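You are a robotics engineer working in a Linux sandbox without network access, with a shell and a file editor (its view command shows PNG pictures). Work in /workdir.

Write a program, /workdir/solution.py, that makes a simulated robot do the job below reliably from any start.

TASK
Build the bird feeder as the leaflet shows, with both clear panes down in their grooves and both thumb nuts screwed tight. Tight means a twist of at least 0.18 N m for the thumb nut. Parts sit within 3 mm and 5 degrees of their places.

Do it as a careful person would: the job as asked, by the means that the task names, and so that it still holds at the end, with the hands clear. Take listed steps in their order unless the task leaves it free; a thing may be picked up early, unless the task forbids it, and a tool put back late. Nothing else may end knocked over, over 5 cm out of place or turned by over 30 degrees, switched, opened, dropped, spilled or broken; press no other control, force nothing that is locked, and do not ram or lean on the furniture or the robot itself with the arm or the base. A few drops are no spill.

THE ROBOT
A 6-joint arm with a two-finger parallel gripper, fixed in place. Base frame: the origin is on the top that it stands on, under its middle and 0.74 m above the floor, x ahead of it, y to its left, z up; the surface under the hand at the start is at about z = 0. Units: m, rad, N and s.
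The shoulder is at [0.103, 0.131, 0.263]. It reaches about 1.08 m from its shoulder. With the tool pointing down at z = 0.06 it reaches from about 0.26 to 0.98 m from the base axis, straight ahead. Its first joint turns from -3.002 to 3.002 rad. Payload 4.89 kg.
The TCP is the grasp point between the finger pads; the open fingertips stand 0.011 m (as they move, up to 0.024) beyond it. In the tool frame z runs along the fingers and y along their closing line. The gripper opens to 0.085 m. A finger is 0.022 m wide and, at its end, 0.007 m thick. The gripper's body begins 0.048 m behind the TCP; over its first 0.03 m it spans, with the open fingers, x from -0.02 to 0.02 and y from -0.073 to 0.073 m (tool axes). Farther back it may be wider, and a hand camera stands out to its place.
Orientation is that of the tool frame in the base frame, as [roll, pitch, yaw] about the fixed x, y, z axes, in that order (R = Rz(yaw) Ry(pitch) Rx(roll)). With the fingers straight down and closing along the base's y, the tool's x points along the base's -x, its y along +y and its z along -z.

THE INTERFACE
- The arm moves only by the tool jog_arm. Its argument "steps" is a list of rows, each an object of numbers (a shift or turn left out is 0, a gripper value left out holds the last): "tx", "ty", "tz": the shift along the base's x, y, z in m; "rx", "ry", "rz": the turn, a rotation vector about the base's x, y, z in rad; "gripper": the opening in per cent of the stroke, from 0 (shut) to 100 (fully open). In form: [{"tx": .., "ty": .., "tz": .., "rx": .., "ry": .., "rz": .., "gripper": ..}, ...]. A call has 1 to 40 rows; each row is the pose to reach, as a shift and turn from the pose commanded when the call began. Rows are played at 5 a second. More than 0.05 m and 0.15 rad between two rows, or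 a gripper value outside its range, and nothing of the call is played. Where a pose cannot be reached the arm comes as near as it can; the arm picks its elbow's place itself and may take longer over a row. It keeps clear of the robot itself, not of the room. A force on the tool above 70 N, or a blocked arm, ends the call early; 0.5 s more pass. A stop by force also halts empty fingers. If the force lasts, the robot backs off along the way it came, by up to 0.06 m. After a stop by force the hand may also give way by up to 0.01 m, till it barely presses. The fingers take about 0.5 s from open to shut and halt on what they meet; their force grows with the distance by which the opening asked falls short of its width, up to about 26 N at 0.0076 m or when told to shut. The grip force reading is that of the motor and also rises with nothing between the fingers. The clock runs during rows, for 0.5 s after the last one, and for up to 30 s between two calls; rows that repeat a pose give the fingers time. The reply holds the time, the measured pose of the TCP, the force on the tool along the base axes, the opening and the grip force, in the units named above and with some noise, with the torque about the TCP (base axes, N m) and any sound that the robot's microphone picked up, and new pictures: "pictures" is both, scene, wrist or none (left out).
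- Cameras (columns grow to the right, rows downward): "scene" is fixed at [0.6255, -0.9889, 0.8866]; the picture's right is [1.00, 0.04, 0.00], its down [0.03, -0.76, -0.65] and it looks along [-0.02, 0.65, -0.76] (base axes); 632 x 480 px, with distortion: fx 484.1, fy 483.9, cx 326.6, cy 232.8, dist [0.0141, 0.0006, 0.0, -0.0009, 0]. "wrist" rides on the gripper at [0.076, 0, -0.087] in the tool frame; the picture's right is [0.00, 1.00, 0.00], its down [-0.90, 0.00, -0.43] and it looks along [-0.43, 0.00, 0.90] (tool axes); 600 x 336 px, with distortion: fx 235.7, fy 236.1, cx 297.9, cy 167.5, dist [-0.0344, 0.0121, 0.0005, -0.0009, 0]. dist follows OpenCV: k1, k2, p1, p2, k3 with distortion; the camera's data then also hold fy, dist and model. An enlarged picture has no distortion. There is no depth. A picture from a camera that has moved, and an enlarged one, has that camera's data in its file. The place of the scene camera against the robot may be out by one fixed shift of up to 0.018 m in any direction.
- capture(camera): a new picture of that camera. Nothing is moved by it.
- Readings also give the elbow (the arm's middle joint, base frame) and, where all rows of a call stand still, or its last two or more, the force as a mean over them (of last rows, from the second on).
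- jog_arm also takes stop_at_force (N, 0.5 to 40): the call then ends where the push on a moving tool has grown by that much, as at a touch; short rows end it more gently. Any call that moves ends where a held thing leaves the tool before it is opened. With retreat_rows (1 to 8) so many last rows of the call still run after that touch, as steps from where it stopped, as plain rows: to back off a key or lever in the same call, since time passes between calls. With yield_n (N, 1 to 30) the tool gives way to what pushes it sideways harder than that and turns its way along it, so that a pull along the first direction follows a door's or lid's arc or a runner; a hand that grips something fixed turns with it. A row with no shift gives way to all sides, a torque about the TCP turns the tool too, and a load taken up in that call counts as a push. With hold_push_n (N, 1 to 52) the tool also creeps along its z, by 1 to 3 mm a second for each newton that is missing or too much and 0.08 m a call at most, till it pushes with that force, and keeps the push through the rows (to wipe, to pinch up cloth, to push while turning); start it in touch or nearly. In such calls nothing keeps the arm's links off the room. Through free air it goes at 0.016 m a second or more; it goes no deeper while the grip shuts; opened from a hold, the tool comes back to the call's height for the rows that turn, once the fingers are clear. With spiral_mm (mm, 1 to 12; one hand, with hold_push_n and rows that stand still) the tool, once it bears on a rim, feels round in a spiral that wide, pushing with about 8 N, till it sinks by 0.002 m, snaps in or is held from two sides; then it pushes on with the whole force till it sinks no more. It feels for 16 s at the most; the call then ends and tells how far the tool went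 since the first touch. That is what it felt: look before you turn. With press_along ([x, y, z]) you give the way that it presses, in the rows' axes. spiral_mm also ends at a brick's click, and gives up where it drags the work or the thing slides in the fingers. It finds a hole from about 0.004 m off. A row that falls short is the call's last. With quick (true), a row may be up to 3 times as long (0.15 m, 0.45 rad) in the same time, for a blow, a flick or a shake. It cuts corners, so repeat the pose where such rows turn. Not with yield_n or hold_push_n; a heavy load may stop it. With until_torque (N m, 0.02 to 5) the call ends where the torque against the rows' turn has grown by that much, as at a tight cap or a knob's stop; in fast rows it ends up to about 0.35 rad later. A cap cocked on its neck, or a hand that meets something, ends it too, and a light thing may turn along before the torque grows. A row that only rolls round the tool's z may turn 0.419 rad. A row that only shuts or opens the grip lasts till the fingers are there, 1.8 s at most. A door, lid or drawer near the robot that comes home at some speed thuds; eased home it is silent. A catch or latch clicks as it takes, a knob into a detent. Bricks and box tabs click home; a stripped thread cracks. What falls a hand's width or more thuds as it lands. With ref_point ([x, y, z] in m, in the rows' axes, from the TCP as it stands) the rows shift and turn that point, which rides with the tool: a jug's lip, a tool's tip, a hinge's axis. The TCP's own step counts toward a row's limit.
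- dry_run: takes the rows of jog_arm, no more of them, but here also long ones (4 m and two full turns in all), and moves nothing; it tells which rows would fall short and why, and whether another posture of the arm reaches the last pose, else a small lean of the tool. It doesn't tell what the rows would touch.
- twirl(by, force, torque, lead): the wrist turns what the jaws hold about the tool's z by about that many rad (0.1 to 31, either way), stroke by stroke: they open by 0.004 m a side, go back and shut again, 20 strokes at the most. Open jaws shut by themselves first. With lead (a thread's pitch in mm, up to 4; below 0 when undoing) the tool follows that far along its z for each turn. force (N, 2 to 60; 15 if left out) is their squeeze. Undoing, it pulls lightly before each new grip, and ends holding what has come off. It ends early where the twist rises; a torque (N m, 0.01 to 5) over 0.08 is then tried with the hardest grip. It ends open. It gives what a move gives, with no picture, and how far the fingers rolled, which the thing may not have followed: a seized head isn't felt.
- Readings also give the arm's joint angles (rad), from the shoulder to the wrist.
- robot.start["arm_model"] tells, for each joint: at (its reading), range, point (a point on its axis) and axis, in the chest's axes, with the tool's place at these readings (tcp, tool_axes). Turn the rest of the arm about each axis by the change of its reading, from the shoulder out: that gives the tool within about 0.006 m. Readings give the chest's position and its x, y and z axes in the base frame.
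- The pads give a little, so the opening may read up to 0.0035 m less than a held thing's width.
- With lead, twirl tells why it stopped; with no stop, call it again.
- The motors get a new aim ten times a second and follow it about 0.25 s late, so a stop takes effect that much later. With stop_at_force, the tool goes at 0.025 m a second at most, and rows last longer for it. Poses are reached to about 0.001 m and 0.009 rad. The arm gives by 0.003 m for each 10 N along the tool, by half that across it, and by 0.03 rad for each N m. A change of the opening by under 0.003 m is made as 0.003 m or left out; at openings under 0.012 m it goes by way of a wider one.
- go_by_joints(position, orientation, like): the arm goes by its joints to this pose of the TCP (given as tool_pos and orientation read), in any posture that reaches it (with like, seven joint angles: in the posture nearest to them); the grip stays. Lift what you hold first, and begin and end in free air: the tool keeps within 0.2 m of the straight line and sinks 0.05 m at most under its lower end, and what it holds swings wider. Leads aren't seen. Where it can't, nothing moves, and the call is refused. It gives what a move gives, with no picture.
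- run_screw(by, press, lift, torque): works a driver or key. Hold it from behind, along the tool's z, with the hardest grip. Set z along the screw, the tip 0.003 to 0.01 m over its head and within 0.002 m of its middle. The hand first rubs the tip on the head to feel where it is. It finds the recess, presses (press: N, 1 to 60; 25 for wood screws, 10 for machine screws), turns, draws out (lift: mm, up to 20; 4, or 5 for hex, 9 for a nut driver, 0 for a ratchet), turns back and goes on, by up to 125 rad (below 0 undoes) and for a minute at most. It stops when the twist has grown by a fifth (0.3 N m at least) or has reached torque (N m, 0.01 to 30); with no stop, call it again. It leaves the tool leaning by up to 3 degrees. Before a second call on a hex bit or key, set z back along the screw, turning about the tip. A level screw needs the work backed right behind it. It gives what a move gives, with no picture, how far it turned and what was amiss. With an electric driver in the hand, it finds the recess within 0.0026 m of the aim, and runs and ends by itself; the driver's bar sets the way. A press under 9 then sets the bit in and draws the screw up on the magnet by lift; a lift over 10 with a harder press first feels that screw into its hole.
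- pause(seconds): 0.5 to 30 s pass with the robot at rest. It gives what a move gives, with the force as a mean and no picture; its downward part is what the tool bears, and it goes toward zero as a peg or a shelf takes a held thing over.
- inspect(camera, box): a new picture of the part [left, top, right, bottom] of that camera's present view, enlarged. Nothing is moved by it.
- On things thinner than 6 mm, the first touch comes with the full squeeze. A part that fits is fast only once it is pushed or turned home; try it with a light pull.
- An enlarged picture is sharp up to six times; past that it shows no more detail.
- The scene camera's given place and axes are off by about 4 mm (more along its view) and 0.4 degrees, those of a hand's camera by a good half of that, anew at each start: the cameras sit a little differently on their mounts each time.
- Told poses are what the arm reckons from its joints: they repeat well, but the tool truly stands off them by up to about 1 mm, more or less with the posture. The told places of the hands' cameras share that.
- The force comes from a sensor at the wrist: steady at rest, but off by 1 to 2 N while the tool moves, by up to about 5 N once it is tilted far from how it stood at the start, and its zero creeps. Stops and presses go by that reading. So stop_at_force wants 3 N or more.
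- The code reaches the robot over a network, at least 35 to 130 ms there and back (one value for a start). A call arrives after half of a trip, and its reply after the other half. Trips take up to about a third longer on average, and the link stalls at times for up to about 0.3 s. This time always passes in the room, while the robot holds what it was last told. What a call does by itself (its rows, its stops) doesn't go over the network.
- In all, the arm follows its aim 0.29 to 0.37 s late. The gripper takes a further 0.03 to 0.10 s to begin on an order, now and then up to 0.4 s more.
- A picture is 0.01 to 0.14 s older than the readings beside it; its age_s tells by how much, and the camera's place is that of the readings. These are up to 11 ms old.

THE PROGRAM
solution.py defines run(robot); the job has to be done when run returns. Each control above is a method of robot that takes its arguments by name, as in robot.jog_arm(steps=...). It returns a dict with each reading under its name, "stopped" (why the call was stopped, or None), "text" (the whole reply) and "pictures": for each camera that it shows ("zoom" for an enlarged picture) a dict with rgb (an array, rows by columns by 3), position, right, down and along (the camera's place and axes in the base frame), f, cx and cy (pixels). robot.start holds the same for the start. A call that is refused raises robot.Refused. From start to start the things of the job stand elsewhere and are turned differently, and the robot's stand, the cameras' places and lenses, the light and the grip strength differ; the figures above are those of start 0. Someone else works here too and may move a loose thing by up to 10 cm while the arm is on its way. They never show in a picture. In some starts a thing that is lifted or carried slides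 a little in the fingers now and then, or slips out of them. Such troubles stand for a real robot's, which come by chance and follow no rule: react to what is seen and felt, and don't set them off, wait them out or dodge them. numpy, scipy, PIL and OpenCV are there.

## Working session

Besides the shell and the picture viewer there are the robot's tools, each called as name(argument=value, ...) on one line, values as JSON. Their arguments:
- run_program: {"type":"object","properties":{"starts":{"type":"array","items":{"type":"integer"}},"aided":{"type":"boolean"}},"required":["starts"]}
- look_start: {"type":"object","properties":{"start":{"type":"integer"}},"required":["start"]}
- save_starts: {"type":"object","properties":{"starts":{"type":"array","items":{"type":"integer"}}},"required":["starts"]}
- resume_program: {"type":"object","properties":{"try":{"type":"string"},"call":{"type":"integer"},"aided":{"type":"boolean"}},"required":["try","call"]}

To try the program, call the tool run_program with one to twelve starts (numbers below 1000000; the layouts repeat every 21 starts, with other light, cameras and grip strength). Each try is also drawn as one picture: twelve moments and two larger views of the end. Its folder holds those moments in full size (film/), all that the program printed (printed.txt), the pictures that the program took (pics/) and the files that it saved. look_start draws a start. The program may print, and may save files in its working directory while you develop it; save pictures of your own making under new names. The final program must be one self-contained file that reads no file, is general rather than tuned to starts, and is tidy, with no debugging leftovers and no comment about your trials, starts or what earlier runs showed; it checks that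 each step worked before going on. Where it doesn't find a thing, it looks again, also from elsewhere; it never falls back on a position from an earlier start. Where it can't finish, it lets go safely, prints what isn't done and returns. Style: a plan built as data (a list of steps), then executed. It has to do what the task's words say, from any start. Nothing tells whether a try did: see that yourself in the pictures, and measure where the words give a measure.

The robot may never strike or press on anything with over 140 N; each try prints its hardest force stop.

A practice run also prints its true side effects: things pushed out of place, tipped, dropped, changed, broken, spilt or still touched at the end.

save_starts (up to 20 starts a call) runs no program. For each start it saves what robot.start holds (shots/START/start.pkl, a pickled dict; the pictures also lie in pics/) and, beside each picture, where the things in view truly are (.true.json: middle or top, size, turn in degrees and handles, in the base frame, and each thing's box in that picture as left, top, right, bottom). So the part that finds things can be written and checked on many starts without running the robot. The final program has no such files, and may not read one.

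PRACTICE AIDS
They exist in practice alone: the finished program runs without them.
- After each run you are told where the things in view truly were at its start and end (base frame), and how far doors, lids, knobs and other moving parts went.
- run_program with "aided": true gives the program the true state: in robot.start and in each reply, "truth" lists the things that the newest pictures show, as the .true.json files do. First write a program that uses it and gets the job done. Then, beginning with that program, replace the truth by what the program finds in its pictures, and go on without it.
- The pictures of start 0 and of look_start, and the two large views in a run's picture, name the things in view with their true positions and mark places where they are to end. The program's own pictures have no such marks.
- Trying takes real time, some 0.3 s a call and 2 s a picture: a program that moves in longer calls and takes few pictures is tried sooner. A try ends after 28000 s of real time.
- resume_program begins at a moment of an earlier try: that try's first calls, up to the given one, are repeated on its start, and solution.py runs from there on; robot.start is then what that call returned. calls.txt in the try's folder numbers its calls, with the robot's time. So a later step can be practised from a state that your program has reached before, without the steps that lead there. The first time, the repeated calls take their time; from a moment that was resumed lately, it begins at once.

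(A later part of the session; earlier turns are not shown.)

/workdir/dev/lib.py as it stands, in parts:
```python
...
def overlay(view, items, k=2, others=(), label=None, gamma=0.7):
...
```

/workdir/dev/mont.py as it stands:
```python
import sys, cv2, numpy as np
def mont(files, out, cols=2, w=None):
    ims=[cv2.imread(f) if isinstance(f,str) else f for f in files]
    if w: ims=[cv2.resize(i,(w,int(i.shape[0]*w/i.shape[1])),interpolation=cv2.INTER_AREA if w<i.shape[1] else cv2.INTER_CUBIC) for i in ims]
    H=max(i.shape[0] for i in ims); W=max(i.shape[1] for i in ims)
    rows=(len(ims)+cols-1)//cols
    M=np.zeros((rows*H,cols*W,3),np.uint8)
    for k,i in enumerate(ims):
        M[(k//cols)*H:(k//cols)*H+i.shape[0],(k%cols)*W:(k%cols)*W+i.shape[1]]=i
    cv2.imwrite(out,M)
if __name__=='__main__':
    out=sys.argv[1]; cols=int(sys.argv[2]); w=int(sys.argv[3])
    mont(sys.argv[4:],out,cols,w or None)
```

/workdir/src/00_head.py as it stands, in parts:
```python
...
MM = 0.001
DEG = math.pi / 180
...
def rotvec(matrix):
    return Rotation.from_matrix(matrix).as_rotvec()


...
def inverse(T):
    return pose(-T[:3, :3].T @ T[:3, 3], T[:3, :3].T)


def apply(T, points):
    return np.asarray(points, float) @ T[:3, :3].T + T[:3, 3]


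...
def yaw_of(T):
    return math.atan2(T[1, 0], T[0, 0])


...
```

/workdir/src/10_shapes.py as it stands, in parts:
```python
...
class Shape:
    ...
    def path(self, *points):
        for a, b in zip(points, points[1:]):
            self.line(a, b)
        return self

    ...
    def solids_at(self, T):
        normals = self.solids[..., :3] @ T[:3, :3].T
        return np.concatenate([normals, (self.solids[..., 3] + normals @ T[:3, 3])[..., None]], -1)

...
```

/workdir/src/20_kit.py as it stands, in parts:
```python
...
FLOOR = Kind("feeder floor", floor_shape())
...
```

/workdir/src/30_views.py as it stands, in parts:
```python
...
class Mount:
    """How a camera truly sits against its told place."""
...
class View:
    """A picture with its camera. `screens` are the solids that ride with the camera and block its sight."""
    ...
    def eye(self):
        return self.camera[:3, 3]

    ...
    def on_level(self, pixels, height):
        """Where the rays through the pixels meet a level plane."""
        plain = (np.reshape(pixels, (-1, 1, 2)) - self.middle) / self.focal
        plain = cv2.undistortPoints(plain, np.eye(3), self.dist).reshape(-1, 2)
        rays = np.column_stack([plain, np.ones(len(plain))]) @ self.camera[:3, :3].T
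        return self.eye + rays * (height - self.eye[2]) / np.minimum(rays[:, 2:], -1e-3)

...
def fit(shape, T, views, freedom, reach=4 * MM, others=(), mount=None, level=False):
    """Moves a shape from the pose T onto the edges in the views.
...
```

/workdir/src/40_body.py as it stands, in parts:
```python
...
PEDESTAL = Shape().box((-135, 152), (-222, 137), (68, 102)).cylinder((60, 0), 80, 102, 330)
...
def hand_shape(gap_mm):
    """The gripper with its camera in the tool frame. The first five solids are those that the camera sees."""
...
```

run_program(starts=[0,12], aided=true)

```text
start 0: the program ran to its end; ended at 57 s after 33 calls; force stops 0; side effects: none; picture: runs/009_start0/film.png
truly, at the start (base frame, m): feeder floor middle [0.557, -0.267, 0.085], turned -54.0 degrees; gable middle [0.384, 0.002, 0.061], turned -115.0 degrees; hopper pane middle [0.347, -0.079, 0.044], turned -25.0 degrees; perch middle [0.462, -0.499, 0.02], turned -38.0 degrees; suet peg middle [0.632, -0.506, 0.045], turned -65.0 degrees; suet roll middle [0.598, -0.653, 0.023], turned 9.0 degrees; water dish middle [0.291, -0.147, 0.017], turned -50.0 degrees; sealing washer middle [0.356, -0.333, 0.005], turned 8.0 degrees; gable middle [0.408, 0.053, 0.061], turned -115.0 degrees; hopper pane middle [0.364, -0.043, 0.044], turned -25.0 degrees; perch middle [0.49, -0.465, 0.02], turned -38.0 degrees; suet peg middle [0.676, -0.485, 0.045], turned -65.0 degrees; suet roll middle [0.664, -0.606, 0.023], turned 123.0 degrees; water dish middle [0.198, -0.281, 0.017], turned 56.0 degrees; sealing washer middle [0.48, -0.596, 0.005], turned -84.0 degrees; seed wedge middle [0.281, -0.256, 0.013], turned -50.0 degrees
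truly, at the end (base frame, m): feeder floor middle [0.557, -0.267, 0.085], turned -54.0 degrees; gable middle [0.384, 0.002, 0.061], turned -115.0 degrees; hopper pane middle [0.347, -0.079, 0.044], turned -25.0 degrees; perch middle [0.462, -0.499, 0.02], turned -38.0 degrees; suet peg middle [0.632, -0.506, 0.045], turned -65.0 degrees; suet roll middle [0.598, -0.653, 0.023], turned 9.0 degrees; water dish middle [0.291, -0.147, 0.017], turned -50.0 degrees; sealing washer middle [0.356, -0.333, 0.005], turned 8.0 degrees; gable middle [0.408, 0.053, 0.061], turned -115.0 degrees; hopper pane middle [0.364, -0.043, 0.044], turned -25.0 degrees; perch middle [0.49, -0.465, 0.02], turned -38.0 degrees; suet peg middle [0.676, -0.485, 0.045], turned -65.0 degrees; suet roll middle [0.664, -0.606, 0.023], turned 123.0 degrees; water dish middle [0.198, -0.281, 0.017], turned 56.0 degrees; sealing washer middle [0.48, -0.596, 0.005], turned -84.0 degrees; seed wedge middle [0.281, -0.256, 0.013], turned -50.0 degrees
jog_arm 17 5.8 None
err [ 0.17275772 -0.40895984  0.1       ] [ 0.08637886 -0.20447992  0.05      ]
floor 0.5287356321839081 0.9444444179534913 [-1.07181685e+01  2.77474932e+01  9.62037955e-11]
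jog_arm 16 10.4 None
err [-0.61804921 -0.1153331   0.3       ] [-0.2060164  -0.03844437  0.1       ]
jog_arm 12 13.6 None
err [-0.2450198   0.06228531 -0.5       ] [-0.06125495  0.01557133 -0.125     ]
jog_arm 14 17.1 None
err [-0.0615381   0.32328248  0.6       ] [-0.01230762  0.0646565   0.12      ]
jog_arm 38 25.4 None
jog_arm 2 26.4 None
err [-0.13912179 -0.01034167 -0.1       ] [0. 0. 0.]
jog_arm 38 34.7 None
jog_arm 12 37.8 None
err [ 0.23920229  0.4642166  -0.5       ] [ 0.02990029  0.05802707 -0.0625    ]
jog_arm 38 46.0 None
jog_arm 13 49.2 None
err [-9.07937122e-02  2.98867693e-02  1.39610545e-11] [-1.08952455e-02  3.58641231e-03  1.66533454e-12]
jog_arm 16 53.2 None
err [-1.35861349e-01  4.99370826e-01  1.39055434e-11] [-1.63033618e-02  5.99244991e-02  1.66533454e-12]
jog_arm 16 57.2 None
err [0.43362271 0.04443846 0.2       ] [0.05203472 0.00533262 0.024     ]

start 12: the program ran to its end; ended at 40 s after 30 calls; force stops 0; side effects: none; picture: runs/009_start12/film.png
truly, at the start (base frame, m): feeder floor middle [0.62, 0.001, 0.085], turned -12.0 degrees; gable middle [0.364, 0.022, 0.061], turned -103.0 degrees; hopper pane middle [0.343, -0.065, 0.044], turned -13.0 degrees; perch middle [0.617, -0.213, 0.02], turned 6.0 degrees; suet peg middle [0.749, -0.218, 0.045], turned -7.0 degrees; suet roll middle [1.072, -0.193, 0.023], turned -119.0 degrees; water dish middle [0.452, -0.255, 0.017], turned -168.0 degrees; sealing washer middle [0.629, -0.271, 0.005], turned -110.0 degrees; gable middle [0.377, 0.077, 0.061], turned -103.0 degrees; hopper pane middle [0.352, -0.026, 0.044], turned -13.0 degrees; perch middle [0.613, -0.169, 0.02], turned 6.0 degrees; suet peg middle [0.754, -0.17, 0.045], turned -7.0 degrees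; suet roll middle [0.823, -0.241, 0.023], turned -116.0 degrees; water dish middle [0.17, -0.072, 0.017], turned 37.0 degrees; sealing washer middle [0.873, -0.144, 0.005], turned 166.0 degrees; seed wedge middle [0.454, -0.172, 0.013], turned 7.0 degrees
truly, at the end (base frame, m): feeder floor middle [0.62, 0.001, 0.085], turned -12.0 degrees; gable middle [0.364, 0.022, 0.061], turned -103.0 degrees; hopper pane middle [0.343, -0.065, 0.044], turned -13.0 degrees; perch middle [0.617, -0.213, 0.02], turned 6.0 degrees; suet peg middle [0.749, -0.218, 0.045], turned -7.0 degrees; suet roll middle [1.072, -0.193, 0.023], turned -119.0 degrees; water dish middle [0.452, -0.255, 0.017], turned -168.0 degrees; sealing washer middle [0.629, -0.271, 0.005], turned -110.0 degrees; gable middle [0.377, 0.077, 0.061], turned -103.0 degrees; hopper pane middle [0.352, -0.026, 0.044], turned -13.0 degrees; perch middle [0.613, -0.169, 0.02], turned 6.0 degrees; suet peg middle [0.754, -0.17, 0.045], turned -7.0 degrees; suet roll middle [0.823, -0.241, 0.023], turned -116.0 degrees; water dish middle [0.17, -0.072, 0.017], turned 37.0 degrees; sealing washer middle [0.873, -0.144, 0.005], turned 166.0 degrees; seed wedge middle [0.454, -0.172, 0.013], turned 7.0 degrees
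jog_arm 14 5.0 None
err [0.03597729 0.35546988 0.1       ] [0.01798864 0.17773494 0.05      ]
floor 0.8123486682808717 1.0 [-7.79174778e+00 -2.37676663e+00 -2.89985879e-10]
jog_arm 16 9.8 None
err [-0.43378205  0.01647814 -0.1       ] [-0.14459402  0.00549271 -0.03333333]
jog_arm 11 12.9 None
err [-0.50037908 -0.28790763 -0.8       ] [-0.12509477 -0.07197691 -0.2       ]
jog_arm 14 16.6 None
err [ 0.54824958  0.30367656 -0.1       ] [ 0.10964992  0.06073531 -0.02      ]
jog_arm 14 20.2 None
err [ 0.17747466 -0.35969626  0.2       ] [ 0.02957911 -0.05994938  0.03333333]
jog_arm 11 23.3 None
err [-0.07322532  0.1132043   0.3       ] [-0.01046076  0.01617204  0.04285714]
jog_arm 12 26.5 None
err [ 0.76230329  0.3961457  -0.1       ] [ 0.09528791  0.04951821 -0.0125    ]
jog_arm 38 35.1 None
err [-6.03989273e-02 -6.20660455e-02  1.80799820e-10] [-7.24787128e-03 -7.44792546e-03  2.17048601e-11]
jog_arm 16 39.3 None
err [-0.21861068 -0.13936382 -0.3       ] [-0.02623328 -0.01672366 -0.036     ]
```

```bash
ls /workdir/runs
```

```text
002_start1
003_start0
004_start0
005_start0
006_start0
007_start0
008_start0
009_start0
009_start12
```

```bash
cd /workdir; cat > dev/sv.py <<'E'
import sys,pickle,cv2
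sys.path.insert(0,'/workdir/dev')
from mont import mont
import numpy as np
log=pickle.load(open(sys.argv[1],'rb'))['log']
ims=[]
for l in log:
    if l['tag'].startswith('survey') and not l['zoom']:
        im=(255*(l['pic']['rgb'][:,:,::-1]/255.)**.75).astype(np.uint8); cv2.putText(im,l['tag'],(5,18),0,0.5,(0,255,255),1); ims.append(im)
mont(ims,'pics/m1.png',2,900)
E
python3 dev/sv.py runs/009_start12/log.pkl
```

```text
(no output)
```

View /workdir/pics/m1.png

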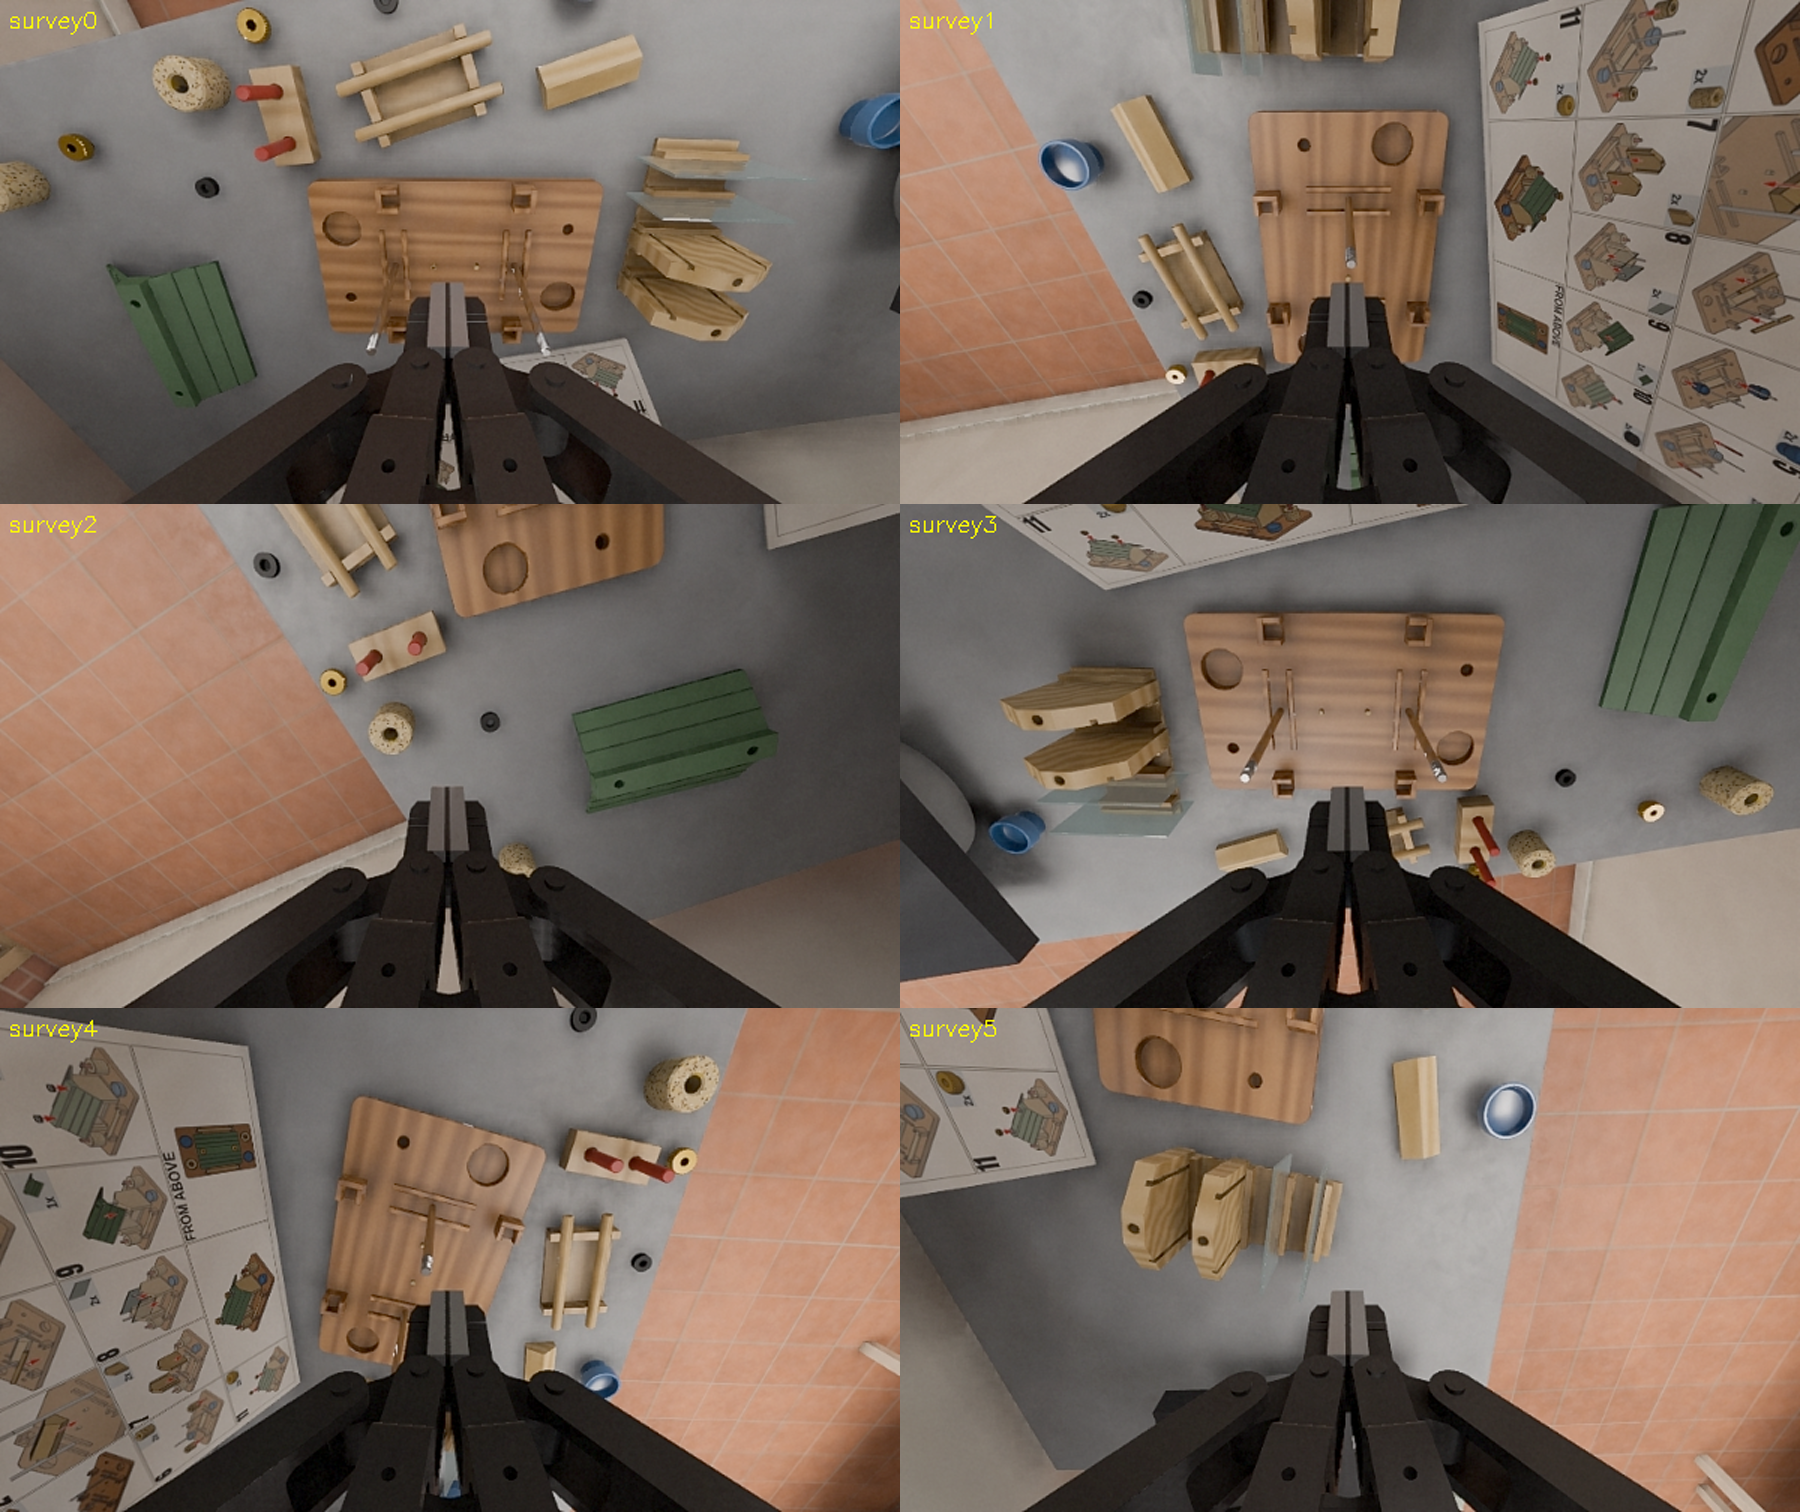

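```bash
cd /workdir; cat > /tmp/a.py <<'E'
exec(open('/workdir/dev/lib.py').read())
ims=[]
log=pickle.load(open('runs/009_start12/log.pkl','rb'))['log']
for l in log:
    if l['tag'] in('survey3','scene1') and not l['zoom']: ims.append(overlay(View(l['pic'],Mount()),[(PEDESTAL,np.eye(4))],1.5,label=l['tag'],gamma=.5))
for s in (0,2,4,5,8,10,17):
    d=pickle.load(open(f'shots/{s}/start.pkl','rb')); ims.append(overlay(View(d['pictures']['scene'],Mount()),[(PEDESTAL,np.eye(4))],1.5,label=str(s),gamma=.5))
mont(ims,'pics/m1.png',3,640)
E
python3 /tmp/a.py
```

```text
(no output)
```

View /workdir/pics/m1.png

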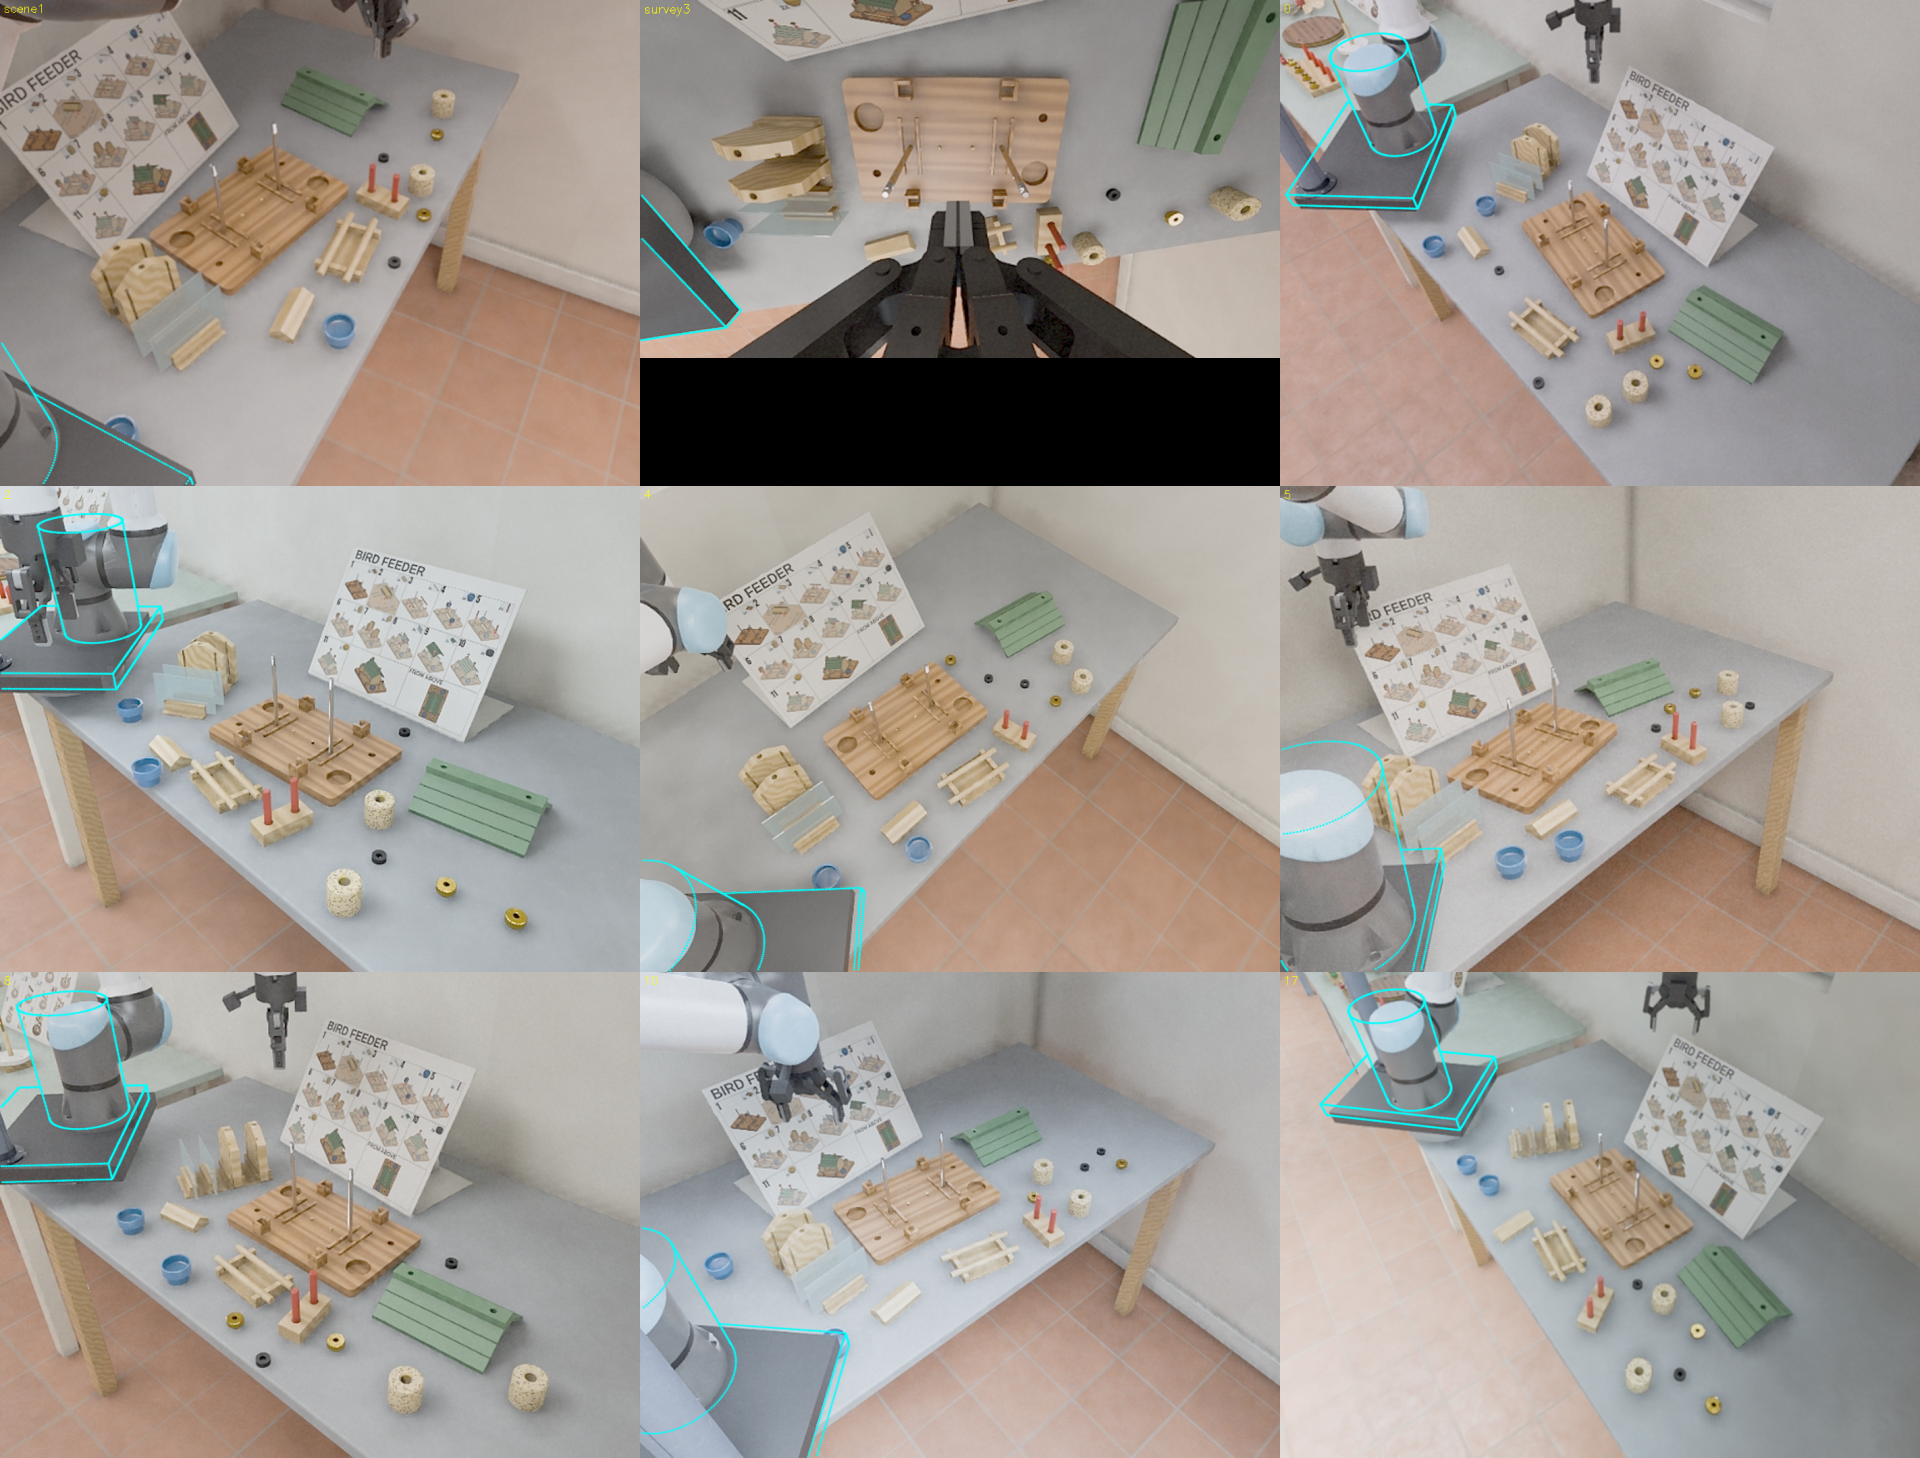

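```bash
cd /workdir; cat >> dev/lib.py <<'E'
def views_of(log, tags, mounts, zoom=None):
    out=[]
    for l in log:
        if l['tag'].startswith(tags) and (zoom is None or l['zoom']==zoom):
            sc=hand_shape(round(l['gap']*1000)).solids_at(l['T'])
            out.append(View(l['pic'],mounts[l['cam']],sc[:5] if l['cam']=='wrist' else sc))
    return out
E
cat > /tmp/a.py <<'E'
exec(open('/workdir/dev/lib.py').read())
for s in (0,12):
    D=pickle.load(open(f'runs/009_start{s}/log.pkl','rb')); log=D['log']
    for tags,z in (('survey',None),('survey',False),('near',None),('near',False),(('near','survey'),None)):
        m={'wrist':Mount(),'scene':Mount()}; V=views_of(log,tags,m,z); t0=time.time()
        f=fit(FLOOR.shape,D['F'],V,np.array([10*MM,10*MM,.1*MM,.02*DEG,.02*DEG,3*DEG]),8*MM,mount=m['wrist'])
        f=fit(FLOOR.shape,f.T,V,np.array([10*MM,10*MM,.1*MM,.02*DEG,.02*DEG,3*DEG]),2*MM,mount=m['wrist'])
        tw=m['wrist'].twist
        print(s,tags,z,len(V),'F',f.T[:3,3]*1000,'%.2f'%(yaw_of(f.T)/DEG),'tw',tw[:3]*1000,tw[3:]/DEG,'match %.2f'%f.match,'%.1fs'%(time.time()-t0))
    for v,l in zip(V,[l for l in log if l['tag'].startswith(('near','survey'))]):
        if l['zoom']: continue
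        g=fit(FLOOR.shape,f.T,[v],np.array([3*MM,3*MM,1*MM,.2*DEG,.2*DEG,2*DEG]),2*MM); d=inverse(f.T)@g.T
        print('   ',l['tag'],d[:3,3]*1000,rotvec(d[:3,:3])/DEG,'%.2f'%g.match,g.count, 'told-vs-T',(apply(inverse(l['T']),v.told[:3,3]))*1000)
l=[l for l in log if l['tag']=='survey3'][0]; v=View(l['pic'],m['wrist'])
print(v.on_level(np.array([[5,160],[25,172],[42,190],[50,210],[48,225]],float),0.0), v.on_level(np.array([[5,160],[25,172],[42,190],[50,210],[48,225]],float),0.015))
E
python3 /tmp/a.py
```

```text
0 survey None 10 F [ 540.77 -249.95   -0.01] -53.87 tw [-0.65  1.71 -4.86] [-0.07  0.13  0.18] match 0.42 1.2s
0 survey False 6 F [ 541.29 -249.5    -0.01] -53.85 tw [-0.35  0.76 -4.67] [-0.16 -0.04  0.1 ] match 0.47 0.5s
0 near None 9 F [ 542.31 -248.21   -0.01] -53.67 tw [ 1.64  3.23 -4.63] [-0.02 -0.11 -0.1 ] match 0.46 0.7s
0 near False 3 F [ 541.81 -247.77   -0.01] -53.74 tw [ 1.09  2.02 -4.58] [-0.09 -0.04 -0.05] match 0.49 0.3s
0 ('near', 'survey') None 19 F [ 542.15 -248.03   -0.01] -53.65 tw [ 1.83  0.53 -6.05] [ 0.03 -0.13 -0.12] match 0.47 1.9s
    survey0 [-0.19 -0.01  0.06] [ 0.    0.02 -0.12] 0.51 745 told-vs-T [ 76.38  -0.15 -86.92]
    survey1 [-0.72  0.05  0.05] [0.01 0.01 0.02] 0.52 666 told-vs-T [ 75.26  -0.44 -87.3 ]
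    survey2 [-0.59 -0.3  -0.04] [-0.    0.    0.16] 0.49 240 told-vs-T [ 75.57  -0.22 -87.25]
    survey3 [ 1.09  0.25 -0.11] [0.   0.01 0.07] 0.45 1152 told-vs-T [ 75.28   0.1  -87.1 ]
    survey4 [-0.   -0.07 -0.03] [ 0.   -0.    0.11] 0.56 677 told-vs-T [ 75.93   0.53 -87.13]
    survey5 [-1.1  -1.53  0.19] [ 0.03  0.01 -0.15] 0.37 262 told-vs-T [ 75.97   0.76 -87.03]
    near0 [-0. -0. -0.] [-0.03 -0.01 -0.05] 0.51 568 told-vs-T [ 76.01   0.41 -87.13]
    near1 [-1.26  0.01  0.42] [-0.01  0.01 -0.07] 0.50 762 told-vs-T [ 76.62  -0.52 -87.35]
    near2 [-0.64  0.2   0.07] [ 0.05 -0.01  0.  ] 0.52 565 told-vs-T [ 75.7   -0.75 -87.1 ]
12 survey None 10 F [621.43   1.07  -0.  ] -11.89 tw [ 0.22  1.11 -1.12] [0.11 0.02 0.39] match 0.91 1.1s
12 survey False 6 F [621.35   1.09  -0.  ] -11.87 tw [ 0.18  1.19 -1.09] [0.12 0.02 0.36] match 0.90 0.6s
12 near None 9 F [621.16   1.15  -0.  ] -11.47 tw [-1.27  0.64 -1.05] [0.02 0.27 0.06] match 0.93 0.9s
12 near False 3 F [621.13   1.14  -0.  ] -11.59 tw [-0.93  0.5  -1.15] [0.   0.2  0.16] match 0.91 0.3s
12 ('near', 'survey') None 19 F [621.33   1.1   -0.  ] -11.83 tw [-0.07  1.13 -1.07] [0.11 0.06 0.35] match 0.92 2.0s
    survey0 [-0.08 -0.17 -0.11] [-0.04 -0.02 -0.09] 0.91 813 told-vs-T [ 75.25  -0.47 -87.2 ]
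    survey1 [0.64 0.23 0.08] [-0.02 -0.07  0.08] 0.90 649 told-vs-T [ 75.04   0.5  -87.1 ]
    survey2 [-0.22 -0.12  0.28] [ 0.01 -0.03 -0.09] 0.85 213 told-vs-T [ 75.45   0.48 -87.15]
    survey3 [-0.08  0.31  0.25] [-0.03 -0.02 -0.01] 0.89 1152 told-vs-T [ 76.21   0.28 -87.35]
    survey4 [-0.06 -0.11 -0.3 ] [-0.03 -0.01 -0.04] 0.92 785 told-vs-T [ 76.22  -0.33 -87.13]
    survey5 [ 0.01 -0.96  0.5 ] [0.02 0.04 0.03] 0.91 255 told-vs-T [ 76.38  -0.42 -86.95]
    near0 [-0.17 -0.12 -0.3 ] [ 0.02 -0.01  0.03] 0.93 675 told-vs-T [ 76.1   -0.67 -86.8 ]
    near1 [-0.05  0.18  0.09] [-0.02 -0.02 -0.07] 0.91 737 told-vs-T [ 75.47  -0.72 -87.15]
    near2 [-0.26  0.07  0.16] [-0.03  0.01  0.03] 0.92 565 told-vs-T [ 75.31   0.38 -87.35]
[[ 0.09  0.06 -0.  ]
 [ 0.11  0.03  0.  ]
 [ 0.11 -0.01  0.  ]
 [ 0.1  -0.05  0.  ]
 [ 0.07 -0.08  0.  ]] [[ 0.11  0.07  0.02]
 [ 0.13  0.04  0.01]
 [ 0.13 -0.    0.02]
 [ 0.12 -0.05  0.02]
 [ 0.09 -0.08  0.02]]
```

```bash
cd /workdir; cat > /tmp/a.py <<'E'
exec(open('/workdir/dev/lib.py').read())
for s in (0,12):
    D=pickle.load(open(f'runs/009_start{s}/log.pkl','rb')); log=D['log']
    L=[l for l in log if l['cam']=='wrist' and not l['zoom']]
    X=[inverse(l['T'])@View(l['pic'],Mount()).told for l in L]
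    mean=np.mean([x[:3,3] for x in X],0); 
    A=np.vstack([np.hstack([l['T'][:3,:3],np.eye(3)]) for l in L]); b=np.concatenate([l['pic']['position']-l['T'][:3,3] for l in L])
    sol=np.linalg.lstsq(A,b,rcond=1e-2)[0]; print('fit tool-fixed, base-fixed',sol*1000,'res',(A@sol-b).std()*1000)
    for l,x in zip(L,X):
        print(l['tag'],l['T'][:3,3]*1000,'base-frame dev',l['T'][:3,:3]@(x[:3,3]-[.0757,0,-.0871])*1000,'rot dev mrad (base)',l['T'][:3,:3]@rotvec(x[:3,:3]@X[0][:3,:3].T)*1000)
    Z=[l for l in log if l['cam']=='wrist']
    print([tuple(np.round((b['pic']['position']-a['pic']['position'])*1000,1).tolist()) for a,b in zip(Z,Z[1:]) if b['zoom']])
E
python3 /tmp/a.py
```

```text
fit tool-fixed, base-fixed [ 75.85   0.02 -43.6   -0.14  -0.49  43.55] res 0.14190688775820384
survey0 [ 454.4 -350.   300.1] base-frame dev [-0.45 -0.53 -0.18] rot dev mrad (base) [0. 0. 0.]
survey1 [ 474.4 -161.3  300.3] base-frame dev [-0.1  -0.61  0.2 ] rot dev mrad (base) [ 1.21 -0.81 -0.55]
survey2 [ 560.1 -482.4  299.5] base-frame dev [-0.16 -0.19  0.15] rot dev mrad (base) [ 1.02 -1.76 -0.37]
survey3 [ 580.1 -220.4  300.6] base-frame dev [-0.28 -0.33  0.  ] rot dev mrad (base) [-0.38 -2.36 -0.72]
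survey4 [ 604.3 -339.1  299.9] base-frame dev [-0.29 -0.5   0.03] rot dev mrad (base) [-1.82  0.37 -0.33]
survey5 [ 309.1 -170.3  299.5] base-frame dev [-0.34 -0.73 -0.07] rot dev mrad (base) [-1.59  0.13  0.21]
near0 [ 586.7 -314.8  215. ] base-frame dev [-0.15 -0.49  0.03] rot dev mrad (base) [-1.33 -0.6   0.44]
near1 [ 474.9 -296.7  215. ] base-frame dev [-0.43 -0.96  0.25] rot dev mrad (base) [ 0.5  -0.17 -0.6 ]
near2 [ 493.1 -185.4  215.2] base-frame dev [-0.61 -0.43  0.  ] rot dev mrad (base) [ 1.45 -2.52  0.18]
[(0.1, 0.1, 0.0), (0.0, 0.0, 0.0), (0.0, 0.0, 0.0), (0.0, 0.0, -0.1), (0.0, 0.0, 0.0), (0.0, 0.0, 0.0), (0.0, 0.0, 0.0), (0.0, 0.0, 0.0), (0.0, 0.0, 0.0), (0.0, 0.0, 0.0)]
fit tool-fixed, base-fixed [ 75.76  -0.14 -43.6    0.52   0.4   43.53] res 0.16406413794937183
survey0 [ 604.8 -117.2  300.1] base-frame dev [0.55 0.34 0.1 ] rot dev mrad (base) [0. 0. 0.]
survey1 [512.9  19.8 299.9] base-frame dev [0.75 0.36 0.  ] rot dev mrad (base) [ 1.44 -1.76  0.44]
survey2 [ 792.3 -160.5  299.2] base-frame dev [0.44 0.32 0.05] rot dev mrad (base) [ 0.34 -1.87 -0.14]
survey3 [631.7  46.9 299.9] base-frame dev [0.38 0.45 0.25] rot dev mrad (base) [ 0.33 -2.27 -0.11]
survey4 [729.  -24.9 300.2] base-frame dev [0.5  0.36 0.03] rot dev mrad (base) [-1.4  -0.4  -0.85]
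survey5 [396.9 -99.1 300.3] base-frame dev [ 0.7   0.4  -0.15] rot dev mrad (base) [-0.36 -0.04  0.14]
near0 [700.2 -18.1 214.9] base-frame dev [ 0.36  0.7  -0.3 ] rot dev mrad (base) [-1.39 -0.57 -0.55]
near1 [604.9 -80.8 215. ] base-frame dev [0.75 0.09 0.05] rot dev mrad (base) [ 0.78 -0.32 -1.21]
near2 [542.5  13.6 214.7] base-frame dev [0.46 0.29 0.25] rot dev mrad (base) [ 0.45 -0.69  0.85]
[(0.0, 0.1, 0.0), (0.0, -0.1, 0.0), (0.0, 0.0, 0.0), (0.0, 0.1, 0.1), (0.0, 0.1, 0.0), (0.0, 0.0, 0.0), (0.0, 0.0, 0.0), (0.0, 0.0, 0.0), (0.0, -0.1, 0.1), (0.0, 0.0, 0.0)]
```

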